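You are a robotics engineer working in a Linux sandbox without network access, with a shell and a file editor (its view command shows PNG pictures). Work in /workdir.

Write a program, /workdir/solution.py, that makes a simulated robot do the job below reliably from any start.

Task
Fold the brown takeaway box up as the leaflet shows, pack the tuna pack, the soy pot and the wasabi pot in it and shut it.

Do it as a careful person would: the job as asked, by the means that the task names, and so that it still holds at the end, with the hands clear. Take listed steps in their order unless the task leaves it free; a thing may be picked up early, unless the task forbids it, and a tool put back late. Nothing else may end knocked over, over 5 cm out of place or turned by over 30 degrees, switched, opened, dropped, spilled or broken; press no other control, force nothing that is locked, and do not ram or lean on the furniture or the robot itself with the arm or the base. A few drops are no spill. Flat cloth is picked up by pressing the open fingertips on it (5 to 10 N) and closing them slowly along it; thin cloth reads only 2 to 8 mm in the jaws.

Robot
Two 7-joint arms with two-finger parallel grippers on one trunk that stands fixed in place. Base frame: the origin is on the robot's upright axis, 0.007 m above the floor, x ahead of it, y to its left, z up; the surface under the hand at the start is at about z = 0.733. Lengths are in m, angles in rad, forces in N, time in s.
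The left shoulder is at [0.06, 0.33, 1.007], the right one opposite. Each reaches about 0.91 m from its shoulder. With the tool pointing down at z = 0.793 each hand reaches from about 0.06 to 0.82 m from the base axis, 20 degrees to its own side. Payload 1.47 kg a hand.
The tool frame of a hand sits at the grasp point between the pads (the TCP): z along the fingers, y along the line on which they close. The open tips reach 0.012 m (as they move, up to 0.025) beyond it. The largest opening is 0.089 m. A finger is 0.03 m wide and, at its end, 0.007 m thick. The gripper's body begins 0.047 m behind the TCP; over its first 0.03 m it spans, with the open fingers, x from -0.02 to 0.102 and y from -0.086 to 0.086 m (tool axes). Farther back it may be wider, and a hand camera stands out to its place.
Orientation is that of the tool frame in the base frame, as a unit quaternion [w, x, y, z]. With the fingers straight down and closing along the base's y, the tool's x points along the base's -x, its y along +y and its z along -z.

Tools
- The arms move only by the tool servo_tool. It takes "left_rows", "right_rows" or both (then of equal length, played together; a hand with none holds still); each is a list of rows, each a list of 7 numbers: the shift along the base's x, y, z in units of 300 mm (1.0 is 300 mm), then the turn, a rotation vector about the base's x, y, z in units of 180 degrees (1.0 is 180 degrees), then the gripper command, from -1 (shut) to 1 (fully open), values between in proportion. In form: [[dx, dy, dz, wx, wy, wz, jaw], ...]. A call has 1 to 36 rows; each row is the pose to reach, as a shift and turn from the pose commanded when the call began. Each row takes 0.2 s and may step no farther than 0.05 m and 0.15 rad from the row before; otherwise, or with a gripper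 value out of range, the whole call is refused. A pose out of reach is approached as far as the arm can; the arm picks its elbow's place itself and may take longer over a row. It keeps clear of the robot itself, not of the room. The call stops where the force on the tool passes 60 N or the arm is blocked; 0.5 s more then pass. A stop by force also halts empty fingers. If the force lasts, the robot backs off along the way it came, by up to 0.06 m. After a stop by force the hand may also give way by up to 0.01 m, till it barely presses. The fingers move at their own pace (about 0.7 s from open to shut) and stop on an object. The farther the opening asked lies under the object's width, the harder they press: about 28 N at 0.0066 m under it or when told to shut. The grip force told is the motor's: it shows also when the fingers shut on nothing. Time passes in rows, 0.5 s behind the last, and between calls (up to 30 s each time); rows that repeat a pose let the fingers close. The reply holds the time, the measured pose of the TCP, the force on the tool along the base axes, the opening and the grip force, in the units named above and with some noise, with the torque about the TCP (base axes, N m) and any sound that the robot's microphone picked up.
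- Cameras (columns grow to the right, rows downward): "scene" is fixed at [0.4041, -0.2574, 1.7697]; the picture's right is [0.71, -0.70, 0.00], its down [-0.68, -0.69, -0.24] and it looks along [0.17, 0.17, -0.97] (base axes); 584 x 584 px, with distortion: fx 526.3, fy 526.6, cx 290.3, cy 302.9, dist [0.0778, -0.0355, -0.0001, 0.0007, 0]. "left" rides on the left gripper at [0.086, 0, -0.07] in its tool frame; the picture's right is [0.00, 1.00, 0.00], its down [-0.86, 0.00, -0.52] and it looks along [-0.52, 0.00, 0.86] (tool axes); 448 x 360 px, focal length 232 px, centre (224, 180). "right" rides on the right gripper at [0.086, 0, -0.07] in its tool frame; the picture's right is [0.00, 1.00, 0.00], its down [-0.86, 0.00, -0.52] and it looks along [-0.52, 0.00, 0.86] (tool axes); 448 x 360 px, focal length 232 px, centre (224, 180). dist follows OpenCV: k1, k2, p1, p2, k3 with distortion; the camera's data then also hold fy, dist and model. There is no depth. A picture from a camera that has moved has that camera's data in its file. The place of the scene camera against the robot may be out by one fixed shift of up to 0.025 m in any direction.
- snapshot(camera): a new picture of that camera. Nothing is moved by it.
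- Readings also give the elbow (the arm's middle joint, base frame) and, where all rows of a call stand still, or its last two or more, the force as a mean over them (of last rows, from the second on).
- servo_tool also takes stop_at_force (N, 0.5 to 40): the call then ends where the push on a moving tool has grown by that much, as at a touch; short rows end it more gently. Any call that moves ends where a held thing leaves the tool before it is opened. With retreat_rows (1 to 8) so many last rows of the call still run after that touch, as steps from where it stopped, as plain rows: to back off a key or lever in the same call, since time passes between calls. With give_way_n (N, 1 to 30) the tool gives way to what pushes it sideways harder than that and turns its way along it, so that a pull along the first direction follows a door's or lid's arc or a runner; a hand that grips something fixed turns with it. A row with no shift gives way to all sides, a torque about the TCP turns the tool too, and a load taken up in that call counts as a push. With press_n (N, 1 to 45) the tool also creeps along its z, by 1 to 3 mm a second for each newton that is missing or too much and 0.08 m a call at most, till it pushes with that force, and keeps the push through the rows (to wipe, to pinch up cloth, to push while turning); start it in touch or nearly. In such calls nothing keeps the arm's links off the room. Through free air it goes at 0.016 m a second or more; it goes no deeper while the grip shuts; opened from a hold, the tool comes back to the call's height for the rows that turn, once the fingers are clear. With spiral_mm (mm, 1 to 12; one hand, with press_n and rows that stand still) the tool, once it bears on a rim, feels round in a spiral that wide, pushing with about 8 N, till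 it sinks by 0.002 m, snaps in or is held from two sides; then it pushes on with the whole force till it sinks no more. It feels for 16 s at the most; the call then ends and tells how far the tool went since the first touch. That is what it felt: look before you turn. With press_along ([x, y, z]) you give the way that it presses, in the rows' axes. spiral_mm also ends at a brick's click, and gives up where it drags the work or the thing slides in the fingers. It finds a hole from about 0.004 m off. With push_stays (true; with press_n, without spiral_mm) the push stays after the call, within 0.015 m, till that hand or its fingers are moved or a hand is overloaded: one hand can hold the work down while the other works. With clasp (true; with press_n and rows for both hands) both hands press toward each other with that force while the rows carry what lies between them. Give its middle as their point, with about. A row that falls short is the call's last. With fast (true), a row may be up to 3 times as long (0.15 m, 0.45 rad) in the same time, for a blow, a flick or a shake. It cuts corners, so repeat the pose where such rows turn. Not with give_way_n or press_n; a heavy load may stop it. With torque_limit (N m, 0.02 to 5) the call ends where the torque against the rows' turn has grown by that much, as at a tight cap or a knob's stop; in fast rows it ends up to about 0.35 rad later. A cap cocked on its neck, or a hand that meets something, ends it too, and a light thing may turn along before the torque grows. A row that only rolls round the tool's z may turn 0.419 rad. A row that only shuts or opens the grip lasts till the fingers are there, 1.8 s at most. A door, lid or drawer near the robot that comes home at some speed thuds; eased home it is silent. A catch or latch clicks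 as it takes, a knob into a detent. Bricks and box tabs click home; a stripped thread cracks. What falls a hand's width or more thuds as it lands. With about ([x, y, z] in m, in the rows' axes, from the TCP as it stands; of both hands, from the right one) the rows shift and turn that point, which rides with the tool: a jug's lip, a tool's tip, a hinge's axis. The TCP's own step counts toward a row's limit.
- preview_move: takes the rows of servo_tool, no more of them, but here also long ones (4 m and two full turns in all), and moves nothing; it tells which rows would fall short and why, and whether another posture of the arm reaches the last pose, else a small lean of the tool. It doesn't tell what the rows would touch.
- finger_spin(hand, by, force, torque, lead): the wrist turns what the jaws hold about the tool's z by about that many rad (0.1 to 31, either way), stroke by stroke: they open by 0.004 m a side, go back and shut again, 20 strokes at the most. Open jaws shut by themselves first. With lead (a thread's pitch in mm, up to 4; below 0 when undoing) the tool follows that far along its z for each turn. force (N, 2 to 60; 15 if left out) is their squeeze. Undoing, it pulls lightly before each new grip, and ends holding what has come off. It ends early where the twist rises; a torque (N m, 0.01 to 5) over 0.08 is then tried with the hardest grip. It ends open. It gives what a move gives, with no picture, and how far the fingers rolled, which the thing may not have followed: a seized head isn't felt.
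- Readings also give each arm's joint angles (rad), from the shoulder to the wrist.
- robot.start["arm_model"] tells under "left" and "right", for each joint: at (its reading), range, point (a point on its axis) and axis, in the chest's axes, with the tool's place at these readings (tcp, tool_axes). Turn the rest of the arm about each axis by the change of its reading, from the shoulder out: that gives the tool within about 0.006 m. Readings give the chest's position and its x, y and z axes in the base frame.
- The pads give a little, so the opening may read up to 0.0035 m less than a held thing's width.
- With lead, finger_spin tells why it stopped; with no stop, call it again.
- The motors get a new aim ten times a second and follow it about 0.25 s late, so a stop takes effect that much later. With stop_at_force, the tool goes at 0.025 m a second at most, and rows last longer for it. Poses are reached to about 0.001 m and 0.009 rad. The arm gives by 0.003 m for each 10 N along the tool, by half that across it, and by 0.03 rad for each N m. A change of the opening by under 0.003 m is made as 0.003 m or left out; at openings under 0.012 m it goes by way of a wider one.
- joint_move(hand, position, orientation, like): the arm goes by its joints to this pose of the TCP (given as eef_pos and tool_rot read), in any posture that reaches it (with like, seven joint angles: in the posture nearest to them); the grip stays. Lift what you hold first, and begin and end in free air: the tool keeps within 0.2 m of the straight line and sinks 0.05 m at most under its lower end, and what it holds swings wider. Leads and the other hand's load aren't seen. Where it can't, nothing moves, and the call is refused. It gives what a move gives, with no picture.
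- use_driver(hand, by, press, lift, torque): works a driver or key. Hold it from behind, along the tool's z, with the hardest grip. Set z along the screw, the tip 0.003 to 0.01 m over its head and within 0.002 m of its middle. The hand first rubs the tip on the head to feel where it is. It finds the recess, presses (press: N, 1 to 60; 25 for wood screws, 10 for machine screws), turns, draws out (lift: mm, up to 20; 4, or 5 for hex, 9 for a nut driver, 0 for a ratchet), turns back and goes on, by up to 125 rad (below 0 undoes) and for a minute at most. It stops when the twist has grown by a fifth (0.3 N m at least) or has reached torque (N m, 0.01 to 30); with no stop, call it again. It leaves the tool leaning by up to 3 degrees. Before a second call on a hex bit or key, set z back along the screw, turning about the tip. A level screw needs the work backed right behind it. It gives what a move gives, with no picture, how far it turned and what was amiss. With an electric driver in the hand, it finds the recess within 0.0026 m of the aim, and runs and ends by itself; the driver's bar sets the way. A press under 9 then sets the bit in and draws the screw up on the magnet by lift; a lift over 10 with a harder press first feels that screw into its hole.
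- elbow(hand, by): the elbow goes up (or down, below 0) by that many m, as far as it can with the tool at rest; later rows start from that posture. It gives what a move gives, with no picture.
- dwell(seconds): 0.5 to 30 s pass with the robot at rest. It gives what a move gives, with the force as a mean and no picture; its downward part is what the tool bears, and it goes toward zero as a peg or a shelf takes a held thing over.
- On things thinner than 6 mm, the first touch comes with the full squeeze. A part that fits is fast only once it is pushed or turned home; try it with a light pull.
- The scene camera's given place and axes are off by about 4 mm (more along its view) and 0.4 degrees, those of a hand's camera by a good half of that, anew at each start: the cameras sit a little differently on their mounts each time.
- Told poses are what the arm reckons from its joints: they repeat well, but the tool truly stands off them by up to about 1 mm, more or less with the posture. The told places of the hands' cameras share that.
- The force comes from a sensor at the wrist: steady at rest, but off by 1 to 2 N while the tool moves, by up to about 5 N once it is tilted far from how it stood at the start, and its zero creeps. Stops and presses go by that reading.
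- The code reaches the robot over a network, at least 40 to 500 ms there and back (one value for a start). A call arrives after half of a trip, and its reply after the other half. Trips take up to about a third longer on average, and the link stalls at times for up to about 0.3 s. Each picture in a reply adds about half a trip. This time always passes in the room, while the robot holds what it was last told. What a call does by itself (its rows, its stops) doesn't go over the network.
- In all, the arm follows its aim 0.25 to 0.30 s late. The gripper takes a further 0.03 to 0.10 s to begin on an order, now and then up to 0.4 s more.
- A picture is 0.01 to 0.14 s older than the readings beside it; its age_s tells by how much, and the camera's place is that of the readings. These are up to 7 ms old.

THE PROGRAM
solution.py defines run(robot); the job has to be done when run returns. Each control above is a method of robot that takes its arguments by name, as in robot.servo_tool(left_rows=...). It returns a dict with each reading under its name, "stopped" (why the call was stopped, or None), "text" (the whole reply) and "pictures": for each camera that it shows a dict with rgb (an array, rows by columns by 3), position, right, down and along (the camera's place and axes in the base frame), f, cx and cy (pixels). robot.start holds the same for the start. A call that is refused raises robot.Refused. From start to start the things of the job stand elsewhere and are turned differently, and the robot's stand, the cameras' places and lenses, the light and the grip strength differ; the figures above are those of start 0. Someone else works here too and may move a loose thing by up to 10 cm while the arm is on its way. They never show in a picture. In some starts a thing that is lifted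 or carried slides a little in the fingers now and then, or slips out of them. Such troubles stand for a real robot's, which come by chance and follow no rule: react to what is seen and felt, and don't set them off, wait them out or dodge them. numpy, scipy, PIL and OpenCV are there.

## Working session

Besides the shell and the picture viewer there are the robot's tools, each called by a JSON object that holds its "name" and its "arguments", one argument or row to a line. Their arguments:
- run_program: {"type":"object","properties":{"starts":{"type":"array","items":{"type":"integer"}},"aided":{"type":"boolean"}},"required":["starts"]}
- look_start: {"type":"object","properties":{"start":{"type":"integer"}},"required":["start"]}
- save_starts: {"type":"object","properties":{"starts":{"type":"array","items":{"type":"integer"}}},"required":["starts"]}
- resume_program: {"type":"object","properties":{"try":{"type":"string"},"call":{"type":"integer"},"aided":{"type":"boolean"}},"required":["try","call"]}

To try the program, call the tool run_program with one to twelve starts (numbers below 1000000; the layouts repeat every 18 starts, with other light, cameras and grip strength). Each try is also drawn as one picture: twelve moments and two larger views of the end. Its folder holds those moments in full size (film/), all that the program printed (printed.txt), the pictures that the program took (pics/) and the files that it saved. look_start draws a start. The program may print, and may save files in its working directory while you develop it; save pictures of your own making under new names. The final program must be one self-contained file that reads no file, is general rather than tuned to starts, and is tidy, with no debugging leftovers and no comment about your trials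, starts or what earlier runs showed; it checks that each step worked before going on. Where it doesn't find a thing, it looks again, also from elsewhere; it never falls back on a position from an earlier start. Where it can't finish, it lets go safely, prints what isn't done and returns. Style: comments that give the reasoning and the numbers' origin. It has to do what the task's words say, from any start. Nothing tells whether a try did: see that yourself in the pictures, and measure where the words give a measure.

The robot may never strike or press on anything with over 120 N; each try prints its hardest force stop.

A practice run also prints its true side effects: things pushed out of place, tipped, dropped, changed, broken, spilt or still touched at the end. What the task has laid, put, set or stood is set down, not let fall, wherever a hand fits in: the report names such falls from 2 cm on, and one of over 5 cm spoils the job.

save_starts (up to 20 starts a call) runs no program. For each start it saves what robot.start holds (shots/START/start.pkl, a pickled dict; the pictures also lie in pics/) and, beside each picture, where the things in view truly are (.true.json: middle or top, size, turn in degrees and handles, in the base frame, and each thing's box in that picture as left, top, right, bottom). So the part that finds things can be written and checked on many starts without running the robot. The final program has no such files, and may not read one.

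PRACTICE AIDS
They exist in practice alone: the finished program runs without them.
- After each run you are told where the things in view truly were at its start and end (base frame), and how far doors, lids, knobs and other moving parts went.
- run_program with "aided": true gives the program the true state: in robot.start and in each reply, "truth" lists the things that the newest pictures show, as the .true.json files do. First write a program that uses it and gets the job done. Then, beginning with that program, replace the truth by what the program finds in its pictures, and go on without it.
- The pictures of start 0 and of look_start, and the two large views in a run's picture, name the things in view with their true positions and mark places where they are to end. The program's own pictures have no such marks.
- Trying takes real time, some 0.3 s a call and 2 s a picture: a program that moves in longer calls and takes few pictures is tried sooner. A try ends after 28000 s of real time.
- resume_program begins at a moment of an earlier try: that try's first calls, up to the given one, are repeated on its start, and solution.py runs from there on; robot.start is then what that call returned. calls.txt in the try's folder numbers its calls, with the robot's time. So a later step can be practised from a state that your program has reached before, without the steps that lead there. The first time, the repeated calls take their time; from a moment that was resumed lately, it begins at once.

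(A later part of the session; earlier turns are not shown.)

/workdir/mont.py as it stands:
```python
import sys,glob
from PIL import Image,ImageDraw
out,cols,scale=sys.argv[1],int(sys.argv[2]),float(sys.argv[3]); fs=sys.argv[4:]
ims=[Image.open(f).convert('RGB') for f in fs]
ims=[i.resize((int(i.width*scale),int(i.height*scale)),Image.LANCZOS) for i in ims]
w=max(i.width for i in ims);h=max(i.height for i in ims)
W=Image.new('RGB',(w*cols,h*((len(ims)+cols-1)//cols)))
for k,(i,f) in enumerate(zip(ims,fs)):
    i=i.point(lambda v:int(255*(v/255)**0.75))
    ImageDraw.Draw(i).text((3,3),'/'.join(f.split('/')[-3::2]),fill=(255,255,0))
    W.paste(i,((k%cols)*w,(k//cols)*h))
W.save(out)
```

```bash
cd /workdir; fs=""; for d in runs/113_start*; do fs="$fs $(ls $d/pics/*_left.png | tail -3 | head -1)"; done; python3 mont.py v/inbox113.png 4 0.7 $fs; fs=""; for d in runs/113_start*; do fs="$fs $(ls $d/pics/*_right.png | tail -1)"; done; python3 mont.py v/shut113.png 4 0.7 $fs; for d in runs/113_start*; do echo $d; cat $d/printed.txt; done
```

```text
runs/113_start4067
The box is folded, packed and shut.
runs/113_start4068
The box is folded, packed and shut.
runs/113_start4069
The soy pot is not in the hand; looking for it again.
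The box is folded, packed and shut.
runs/113_start4070
The box is folded, packed and shut.
runs/113_start4071
The box is folded, packed and shut.
runs/113_start4072
Trouble: the fingers are caught on the table or on a panel's edge
The wasabi pot is not in the hand; looking for it again.
The box is folded, packed and shut.
runs/113_start4073
Trouble: the far back ear is caught
The wasabi pot is not in the hand; looking for it again.
The box is folded, packed and shut.
runs/113_start4074
The box is folded, packed and shut.
runs/113_start4075
The box is folded, packed and shut.
runs/113_start4076
The box is folded, packed and shut.
runs/113_start4077
The box is folded, packed and shut.
runs/113_start4078
The box is folded, packed and shut.
```

View /workdir/v/inbox113.png

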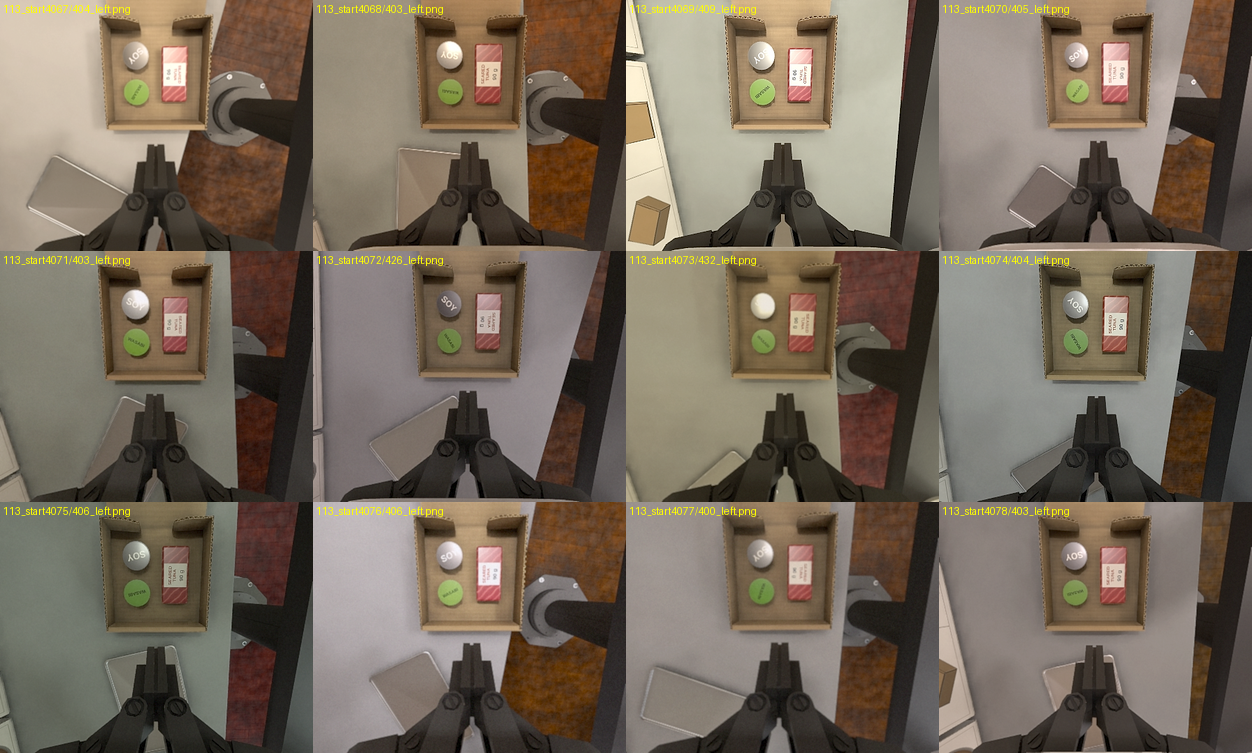

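View /workdir/v/shut113.png

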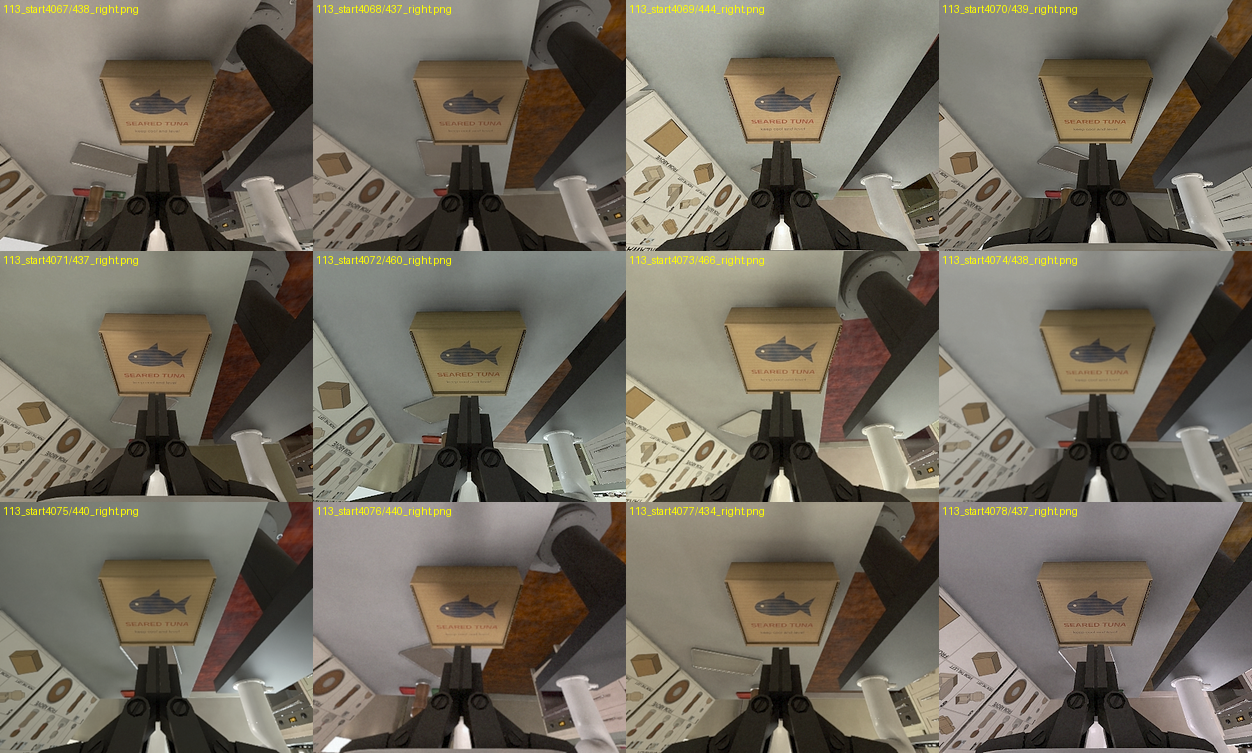

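```bash
cd /workdir && ls runs/113_start4069 && sed -n 1,5p runs/113_start4069/calls.txt | cut -c1-300; grep -n "is not in the hand" -B45 -A25 solution.py
```

```text
calls.txt
film
film.png
pics
printed.txt
solution.py
1 4.1 s joint_move
2 7.9 s joint_move
3 9.4 s servo_tool
4 9.6 s snapshot
5 9.9 s snapshot
1344-        return 0.015 < asked < w - 0.004 and self.arms.reply["left_finger_force"] > 8
1345-
1346-    def pick(self, name):
1347-        """Takes one of the goods in the left hand; gives whether that worked."""
1348-        arms = self.arms
1349-        first = self.plan_grip(name)
1350-        arms.go("left", first.shifted(0.11 * Z), rest=0.4)
1351-        self.note_goods(self.look(["left"])[0], first.p, 0.15, name)
1352-        grip = self.plan_grip(name)
1353-        if np.linalg.norm(grip.p - first.p) > 0.015:    # moved meanwhile
1354-            return False
1355-        arms.go("left", grip.shifted(0.055 * Z), rest=0.2)
1356-        arms.go("left", grip, step=0.005, touch=5)
1357-        # A finger's thicker part may meet the next pot on the last few mm; the tips are deep enough then.
1358-        if arms.measured("left").p[2] < grip.p[2] + 0.008:
1359-            arms.grip("left", self.goods[name].width - 0.014)
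1360-        if not self.carrying():
1361-            arms.grip("left", grip.w)
1362-            arms.rise("left", 0.11, step=0.02)
1363-        return self.carrying()
1364-
1365-    def put(self, name):
1366-        """Carries what is held to its spot, low till the box's wall comes; gives whether it got there."""
1367-        arms, held = self.arms, self.arms.aim["left"]
1368-        height = held.p[2] - self.box["z"] - TRAY_FLOOR + CARD
1369-        down = Pose(self.box.point([*SPOTS[name], height]), self.box.axes() @ frame(-Z, -Y), held.w)
1370-        way = [between(held, down, t) for t in np.linspace(0, 1, 16)]
1371-        gaps = [np.linalg.norm(self.box.local(pose.p)[:2]) for pose in way]
1372-        lifts = np.interp(gaps, [0.2, 0.23], [RIM + 0.014, GOODS_HEIGHT + 0.014])
1373-        arms.go("left", [pose.shifted(lift * Z) for pose, lift in zip(way, lifts)], step=0.025)
1374-        if not self.carrying():
1375-            return False
1376-        arms.touch_down("left", down, 0.022)
1377-        arms.grip("left", arms.measured("left").w + 0.01)
1378-        middle = self.over(down.p, TRAY_FLOOR + GOODS_HEIGHT)
1379-        self.goods[name] = self.goods[name]._replace(middle=middle, along=down.R[:, 0])
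1380-        arms.rise("left", 0.1, step=0.02)
1381-        return True
1382-
1383-    def pack(self, name):
1384-        """Puts one of the goods on its spot and looks at it there. After a miss, a slip or a poor
1385-        landing it is taken up again from wherever it lies."""
1386-        self.seek(name)
1387-        for _ in range(5):
1388-            if not (self.pick(name) and self.put(name)):
1389:                print(f"The {name} is not in the hand; looking for it again.")
1390-                self.seek(name)
1391-            elif not self.look_for(name, self.box.middle(), 0.1):
1392-                return      # it was felt to land on the box's floor
1393-            if (np.abs(self.box.local(self.goods[name].middle)[:2] - SPOTS[name]) < (0.008, 0.013)).all():
1394-                return
1395-        if np.abs(self.box.local(self.goods[name].outline())[:, :2]).max() > 0.075:
1396-            raise Trouble(f"the {name} could not be put in the box")
1397-
1398-    # --------------------------------------------------------------------------- shutting
1399-
1400-    def tuck_wing(self):
1401-        """The right hand swings the lid over. Its open jaws straddle the lid's near edge, so that
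1402-        one finger leads the lid while the other tucks the springy wing in behind the side."""
1403-        arms, w = self.arms, 0.068
1404-
1405-        def under(y, z):
1406-            return self.at([-0.078, y, z], leaning(-Y, 30, -Y), w, (-0.014, 0))
1407-
1408-        def leading(angle, tuck=0.0):
1409-            along, outside = raised(-Y, angle), raised(-Y, angle - 90)
1410-            jaws = X * cosd(30 * tuck) + outside * sind(30 * tuck)
1411-            fingers = raised(Y, -60)
1412-            fingers = unit(fingers - jaws * (fingers @ jaws))
1413-            R = frame(fingers, np.cross(fingers, jaws))
1414-            on_lid = CARD / 2 - w / 2 * jaws @ outside + 0.014 * abs(R[:, 0] @ outside)
```

```bash
cd /workdir && for s in 4069 4072 4073; do echo == $s; ls runs/113_start$s/pics/*.png | xargs -n1 basename | tr '\n' ' '; echo; grep -n -i "stop\|left the\|leaves\|slip\|thud" runs/113_start$s/calls.txt | cut -c1-200 | head -40; done
```

```text
== 4069
000_left.png 000_right.png 000_scene.png 005_left.png 006_right.png 007_scene.png 010_left.png 011_right.png 012_scene.png 027_left.png 028_right.png 030_left.png 031_right.png 032_scene.png 034_left.png 035_right.png 036_scene.png 039_left.png 040_right.png 041_scene.png 076_left.png 077_right.png 078_scene.png 097_left.png 098_right.png 099_scene.png 123_left.png 124_right.png 125_scene.png 142_left.png 143_right.png 144_scene.png 153_left.png 154_right.png 155_scene.png 161_left.png 162_right.png 163_scene.png 170_left.png 171_right.png 172_scene.png 183_left.png 184_right.png 185_scene.png 191_left.png 192_right.png 193_scene.png 199_left.png 200_right.png 201_scene.png 205_left.png 206_right.png 207_scene.png 227_left.png 228_right.png 229_scene.png 237_left.png 238_right.png 239_scene.png 263_left.png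 264_right.png 265_scene.png 277_left.png 278_right.png 279_scene.png 284_left.png 285_right.png 286_scene.png 290_left.png 291_right.png 292_scene.png 321_left.png 322_right.png 323_scene.png 349_left.png 350_right.png 351_scene.png 353_left.png 355_left.png 366_left.png 368_left.png 371_left.png 378_left.png 380_left.png 392_left.png 394_left.png 396_left.png 398_left.png 409_left.png 413_left.png 414_right.png 415_scene.png 443_left.png 444_right.png 445_scene.png 
== 4072
000_left.png 000_right.png 000_scene.png 005_left.png 006_right.png 007_scene.png 010_left.png 011_right.png 012_scene.png 029_left.png 030_right.png 033_left.png 034_right.png 035_scene.png 037_left.png 038_right.png 039_scene.png 042_left.png 043_right.png 044_scene.png 078_left.png 079_right.png 080_scene.png 090_left.png 091_right.png 092_scene.png 100_left.png 101_right.png 102_scene.png 120_left.png 121_right.png 122_scene.png 146_left.png 147_right.png 148_scene.png 164_left.png 165_right.png 166_scene.png 174_left.png 175_right.png 176_scene.png 182_left.png 183_right.png 184_scene.png 190_left.png 191_right.png 192_scene.png 203_left.png 204_right.png 205_scene.png 210_left.png 211_right.png 212_scene.png 217_left.png 218_right.png 219_scene.png 223_left.png 224_right.png 225_scene.png 245_left.png 246_right.png 247_scene.png 255_left.png 256_right.png 257_scene.png 281_left.png 282_right.png 283_scene.png 295_left.png 296_right.png 297_scene.png 302_left.png 303_right.png 304_scene.png 308_left.png 309_right.png 310_scene.png 339_left.png 340_right.png 341_scene.png 366_left.png 367_right.png 368_scene.png 370_left.png 372_left.png 383_left.png 385_left.png 387_left.png 399_left.png 401_left.png 403_left.png 405_left.png 413_left.png 415_left.png 426_left.png 429_left.png 430_right.png 431_scene.png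 459_left.png 460_right.png 461_scene.png 
== 4073
000_left.png 000_right.png 000_scene.png 005_left.png 006_right.png 007_scene.png 009_left.png 010_right.png 011_scene.png 026_left.png 027_right.png 030_left.png 031_right.png 032_scene.png 034_left.png 035_right.png 036_scene.png 039_left.png 040_right.png 041_scene.png 075_left.png 076_right.png 077_scene.png 096_left.png 097_right.png 098_scene.png 122_left.png 123_right.png 124_scene.png 141_left.png 142_right.png 143_scene.png 151_left.png 152_right.png 153_scene.png 165_left.png 166_right.png 167_scene.png 176_left.png 177_right.png 178_scene.png 184_left.png 185_right.png 186_scene.png 192_left.png 193_right.png 194_scene.png 205_left.png 206_right.png 207_scene.png 212_left.png 213_right.png 214_scene.png 219_left.png 220_right.png 221_scene.png 225_left.png 226_right.png 227_scene.png 247_left.png 248_right.png 249_scene.png 257_left.png 258_right.png 259_scene.png 287_left.png 288_right.png 289_scene.png 301_left.png 302_right.png 303_scene.png 308_left.png 309_right.png 310_scene.png 314_left.png 315_right.png 316_scene.png 345_left.png 346_right.png 347_scene.png 372_left.png 373_right.png 374_scene.png 376_left.png 378_left.png 389_left.png 392_left.png 394_left.png 405_left.png 407_left.png 409_left.png 411_left.png 419_left.png 421_left.png 432_left.png 435_left.png 436_right.png 437_scene.png 465_left.png 466_right.png 467_scene.png 
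```

```bash
cd /workdir && a=runs/113_start4069/pics; b=runs/113_start4072/pics; c=runs/113_start4073/pics; python3 mont.py v/retry113.png 4 0.7 $a/368_left.png $a/371_left.png $a/378_left.png $a/380_left.png $b/403_left.png $b/405_left.png $b/413_left.png $b/415_left.png $c/409_left.png $c/411_left.png $c/419_left.png $c/421_left.png; python3 mont.py v/retry113b.png 3 0.8 $b/079_right.png $b/091_right.png $b/101_right.png $b/078_left.png $b/090_left.png $b/100_left.png; sed -n 66,92p runs/113_start4072/calls.txt | cut -c1-200; sed -n 915,975p solution.py
```

```text
66 110.8 s servo_tool
67 113.2 s servo_tool
68 114.5 s servo_tool
69 118.0 s servo_tool
70 121.9 s servo_tool
71 124.0 s joint_move
72 125.6 s joint_move
73 125.8 s snapshot
74 126.0 s snapshot
75 126.2 s snapshot
76 129.0 s servo_tool
77 130.3 s servo_tool
78 133.3 s servo_tool
79 134.4 s servo_tool
80 136.1 s servo_tool
81 137.7 s servo_tool
82 137.8 s snapshot
83 138.0 s snapshot
84 138.3 s snapshot
85 141.0 s servo_tool
86 146.6 s servo_tool
87 149.5 s servo_tool
88 150.9 s servo_tool
89 152.2 s servo_tool
90 154.6 s servo_tool
91 157.8 s servo_tool
92 163.1 s servo_tool
        arms.rise("left", 0.03, step=0.01)
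        arms.move({"left": self.at([-0.1, 0.02, 0.08], pinning),
                   "right": self.at([0.05, -0.2, 0.14], RIGHT_UPRIGHT)})
        self.expect(12, 10, "near side")

    def bend(self, crease, outward, depth, camera, floor, peak, w=0.0, slow=0):
        """The right hand gets under a panel's raised edge, `floor` above the table, and pushes the
        panel over to `peak` degrees, creeping over the last `slow` ones: with the pad of its outer
        finger if `w` opens it, else with the shut fingers. Their lean makes a ramp for the edge."""
        R = leaning(outward, 10 if w else 15, camera)
        spot = (0, np.sign(R[:, 1] @ outward) * (w / 2 if w else -FINGER_THICK))
        lever = depth - 0.012               # hands and box give about 1 mm a newton, the crease takes 5 N

        def at(out, z):
            return self.at([*crease, z] + outward * out, R, w, spot)

        def pushing(angle):
            return at(lever * cosd(angle) + CARD / 2 * sind(angle),
                      max(floor, lever * sind(angle) + CARD / 2 * (1 - cosd(angle))))

        arms = self.arms
        arms.go("right", [at(depth + 0.015, depth + 0.015), at(depth + 0.012, floor + 0.012)], rest=0.4)
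        arms.tare("right")
        way = [at(depth + 0.008, floor)] + [pushing(a) for a in range(0, 81, 10)]
        caught = arms.go("right", way, step=0.005, rest=0.2, touch=20)
        if caught or np.linalg.norm(arms.force("right")) > 12:      # going on would crush the card
            raise Trouble("the fingers are caught on the table or on a panel's edge")
        angles = [*np.linspace(80, peak - slow, 9), *range(peak - slow + 2, peak + 1, 2)]
        arms.go("right", [pushing(a) for a in angles], step=0.008, rest=0.4)
        for _ in range(2):      # makes up for the arm's give; a crease takes its set in some seconds
            missing = np.clip(pushing(peak).p - arms.measured("right").p, -0.006, 0.006)
            arms.go("right", arms.aim["right"].shifted(missing), step=0.003, rest=0.4 if w else 2)
        if np.linalg.norm(arms.force("right")) < 1.2:
            raise Trouble("a panel slipped from the fingers")
        way = [pushing(a) for a in np.linspace(peak, 60, 5)] + [at(0.025 + w / 2, depth + 0.02)]
        arms.go("right", way, step=0.015)

    def stand_side(self, side):
        """Bends a side whose edge is in the air till it stands by itself. From about 135 degrees
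        on its ears meet the flat walls and are levered outward; they jam if that goes fast."""
        name, ears = SIDE_NAME[side] + " side", [f"{SIDE_NAME[side]} {end} ear" for end in ("front", "back")]
        self.hold("left", -side * 0.04, -0.004, LEFT_HOLDING, force=26)
        self.locate()
        if self.box[name] < 4:
            raise Trouble(f"the {name} still lies flat")
        # Only a pad is sharp enough to get under a low edge; only shut fingers are stiff enough to go on.
        if self.box[name] < 35:     # on a higher edge the other finger would come down
            # A leaning finger digs into the table if it touches, so it goes no lower than it must.
            floor = np.clip(WALL * sind(self.box[name]) - 0.007, 0.0015, 0.008)
            self.bend((side * SIDE_X, -0.02), side * X, WALL, -Y, floor, 90, w=0.04)
            self.expect(55, 25, name)
        self.bend((side * SIDE_X, -0.02), side * X, WALL, -Y, 0.01, 156, slow=22)
        self.arms.move({
            "left": [self.arms.relaxed("left").shifted(0.03 * Z), self.at([0, 0.05, 0.1], LEFT_HOLDING, 0.05)],
            "right": [self.at(p, RIGHT_UPRIGHT) for p in ([side * 0.12, -0.12, 0.1], [0.08, -0.16, 0.12])]})
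        self.expect(-15, 15, *ears)
        if not self.folded(87, 6, name, before=17):
            raise Trouble(f"the {name} did not come up")

    def fold_near_side(self):
        """The first fold; once this side stands, the jaws have a hold on the blank."""
```

View /workdir/v/retry113.png

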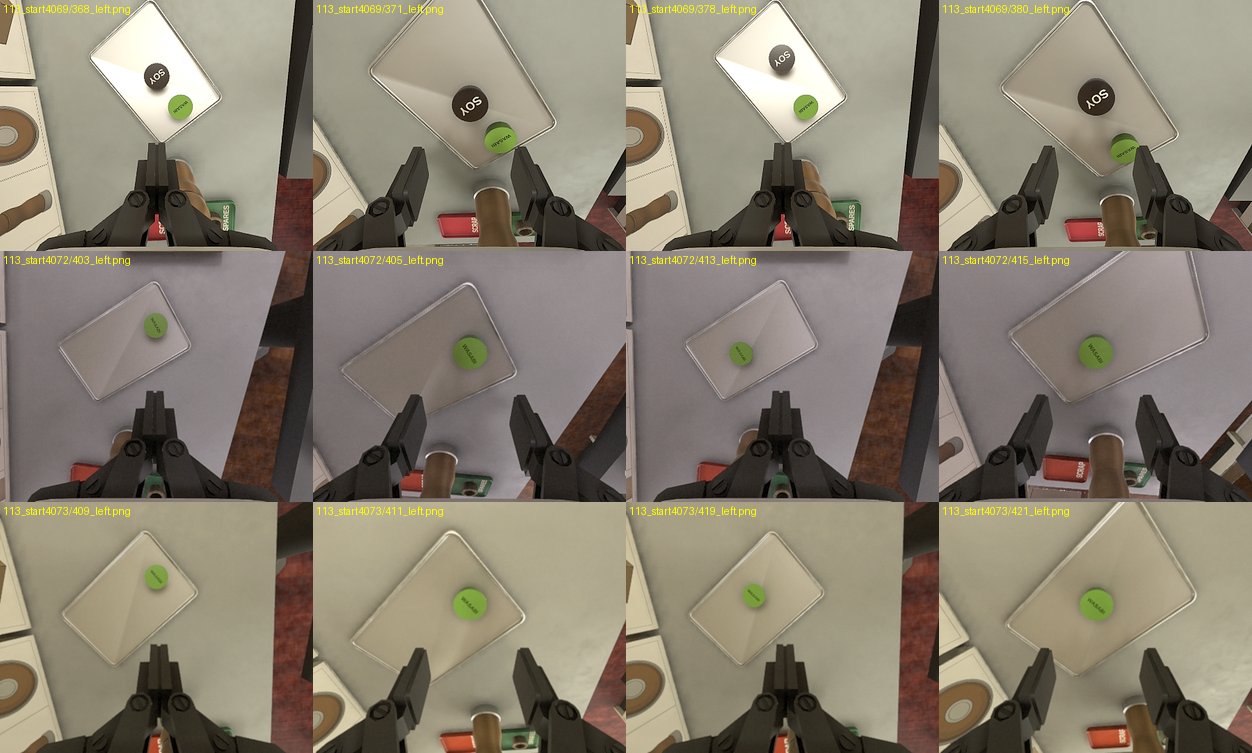

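View /workdir/v/retry113b.png

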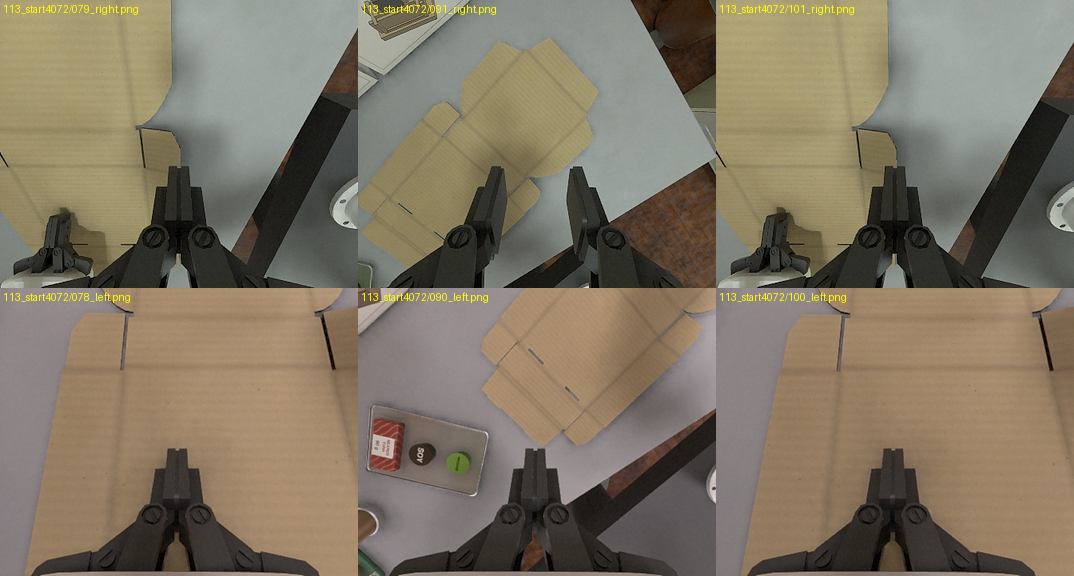

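```bash
cd /workdir && cmp solution.py runs/113_start4078/solution.py && echo same; grep -n "^import\|^from" solution.py; grep -n -i "open(\|pickle\|truth\|imwrite\|\.save\|#DEV\|trial\|earlier run\|debug\|todo" solution.py; grep -n "print(" solution.py; sed -n 1,40p solution.py; tail -50 solution.py
```

```text
same
6:from inside, they keep the lid shut.
11:import re
12:from functools import partial
13:from itertools import combinations
14:from typing import NamedTuple
16:import cv2
17:import numpy as np
18:from scipy.optimize import least_squares
19:from scipy.spatial.transform import Rotation
1389:                print(f"The {name} is not in the hand; looking for it again.")
1518:                print("Trouble:", trouble)
1522:                print("Trouble in standing back:", trouble)
1540:            print("Not done:", "; ".join(list(plan)[number:]))
1542:    print("The box is folded, packed and shut.")
"""Fold the takeaway box, pack the tuna pack, the soy pot and the wasabi pot, and shut it.

The card springs back: a crease keeps about 0.6 of the angle it was bent to. Panels that have
to stand by themselves are therefore bent far past the upright, one hand holding the work while
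the other folds. The flap and one lid wing are left springy on purpose: bearing on the walls
from inside, they keep the lid shut.

Lengths are in m, angles in degrees. The box's own axes have their origin on the table under the
middle of its floor, with x to its far side, y to its front wall and z up.
"""
import re
from functools import partial
from itertools import combinations
from typing import NamedTuple

import cv2
import numpy as np
from scipy.optimize import least_squares
from scipy.spatial.transform import Rotation

X, Y, Z = np.eye(3)
HANDS = ("left", "right")
CAMERAS = HANDS + ("scene",)


class Trouble(Exception):
    """A step did not come out as it should."""


# ---------------------------------------------------------------------------------- geometry

def sind(angle):
    return np.sin(np.radians(angle))


def cosd(angle):
    return np.cos(np.radians(angle))


def unit(v):
        # One after the other, so that the left hand still steadies the box when the lid springs back.
        for hand, aside in (("right", -0.06 * Y), ("left", 0.06 * Y)):
            if arms.measured(hand).w > arms.aim[hand].w + 0.001:
                arms.grip(hand, arms.measured(hand).w + 0.015)
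            back = arms.aim[hand].shifted(-0.05 * arms.aim[hand].R[:, 2])
            high = back.shifted(max(self.box["z"] + 0.24 - back.p[2], 0) * Z)
            arms.go(hand, [back, high, high.shifted(aside)], step=0.02)

    def recover(self):
        """Stands back, finds the box anew and brings it to the work place if it has strayed."""
        self.let_go()
        if self.tray_y is not None:
            for hand, pose in self.overlooking(0.36, -45, -45).items():
                self.arms.unwind(hand, pose)
            self.locate(strict=False)
            if self.box.apart(self.work_place(), 2) and self.cameras == CAMERAS:
                self.fetch_box()

    def attempt(self, step):
        """Tries a step a few times, each time from a fresh look; gives whether it worked."""
        for _ in range(6):
            try:
                step()
                return True
            except (Trouble, self.robot.Refused) as trouble:
                print("Trouble:", trouble)
            try:
                self.recover()
            except (Trouble, self.robot.Refused) as trouble:
                print("Trouble in standing back:", trouble)
        return False


def run(robot):
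    job = Job(robot)
    plan = {
        "laying the flat box ready": [job.survey, job.place_blank, job.calibrate],
        "folding the sides up": [job.fold_near_side, job.fold_far_side],
        "folding the ears in": [job.fold_back_ears, job.fold_front_ears],
        "raising and locking the front wall":
            [job.crease_front, job.right_sides, job.raise_front, job.lock_front],
        "folding the back wall, the wings and the flap":
            [job.bring_box_near, job.refold_back_ears, job.crease_lid, job.fold_wing_and_flap],
        **{"packing the " + name: [partial(job.pack, name)] for name in GOODS},
        "shutting the lid": [job.tuck_wing, job.tuck_flap]}
    for number, steps in enumerate(plan.values()):
        if not all(job.attempt(step) for step in steps):
            print("Not done:", "; ".join(list(plan)[number:]))
            return
    print("The box is folded, packed and shut.")
```

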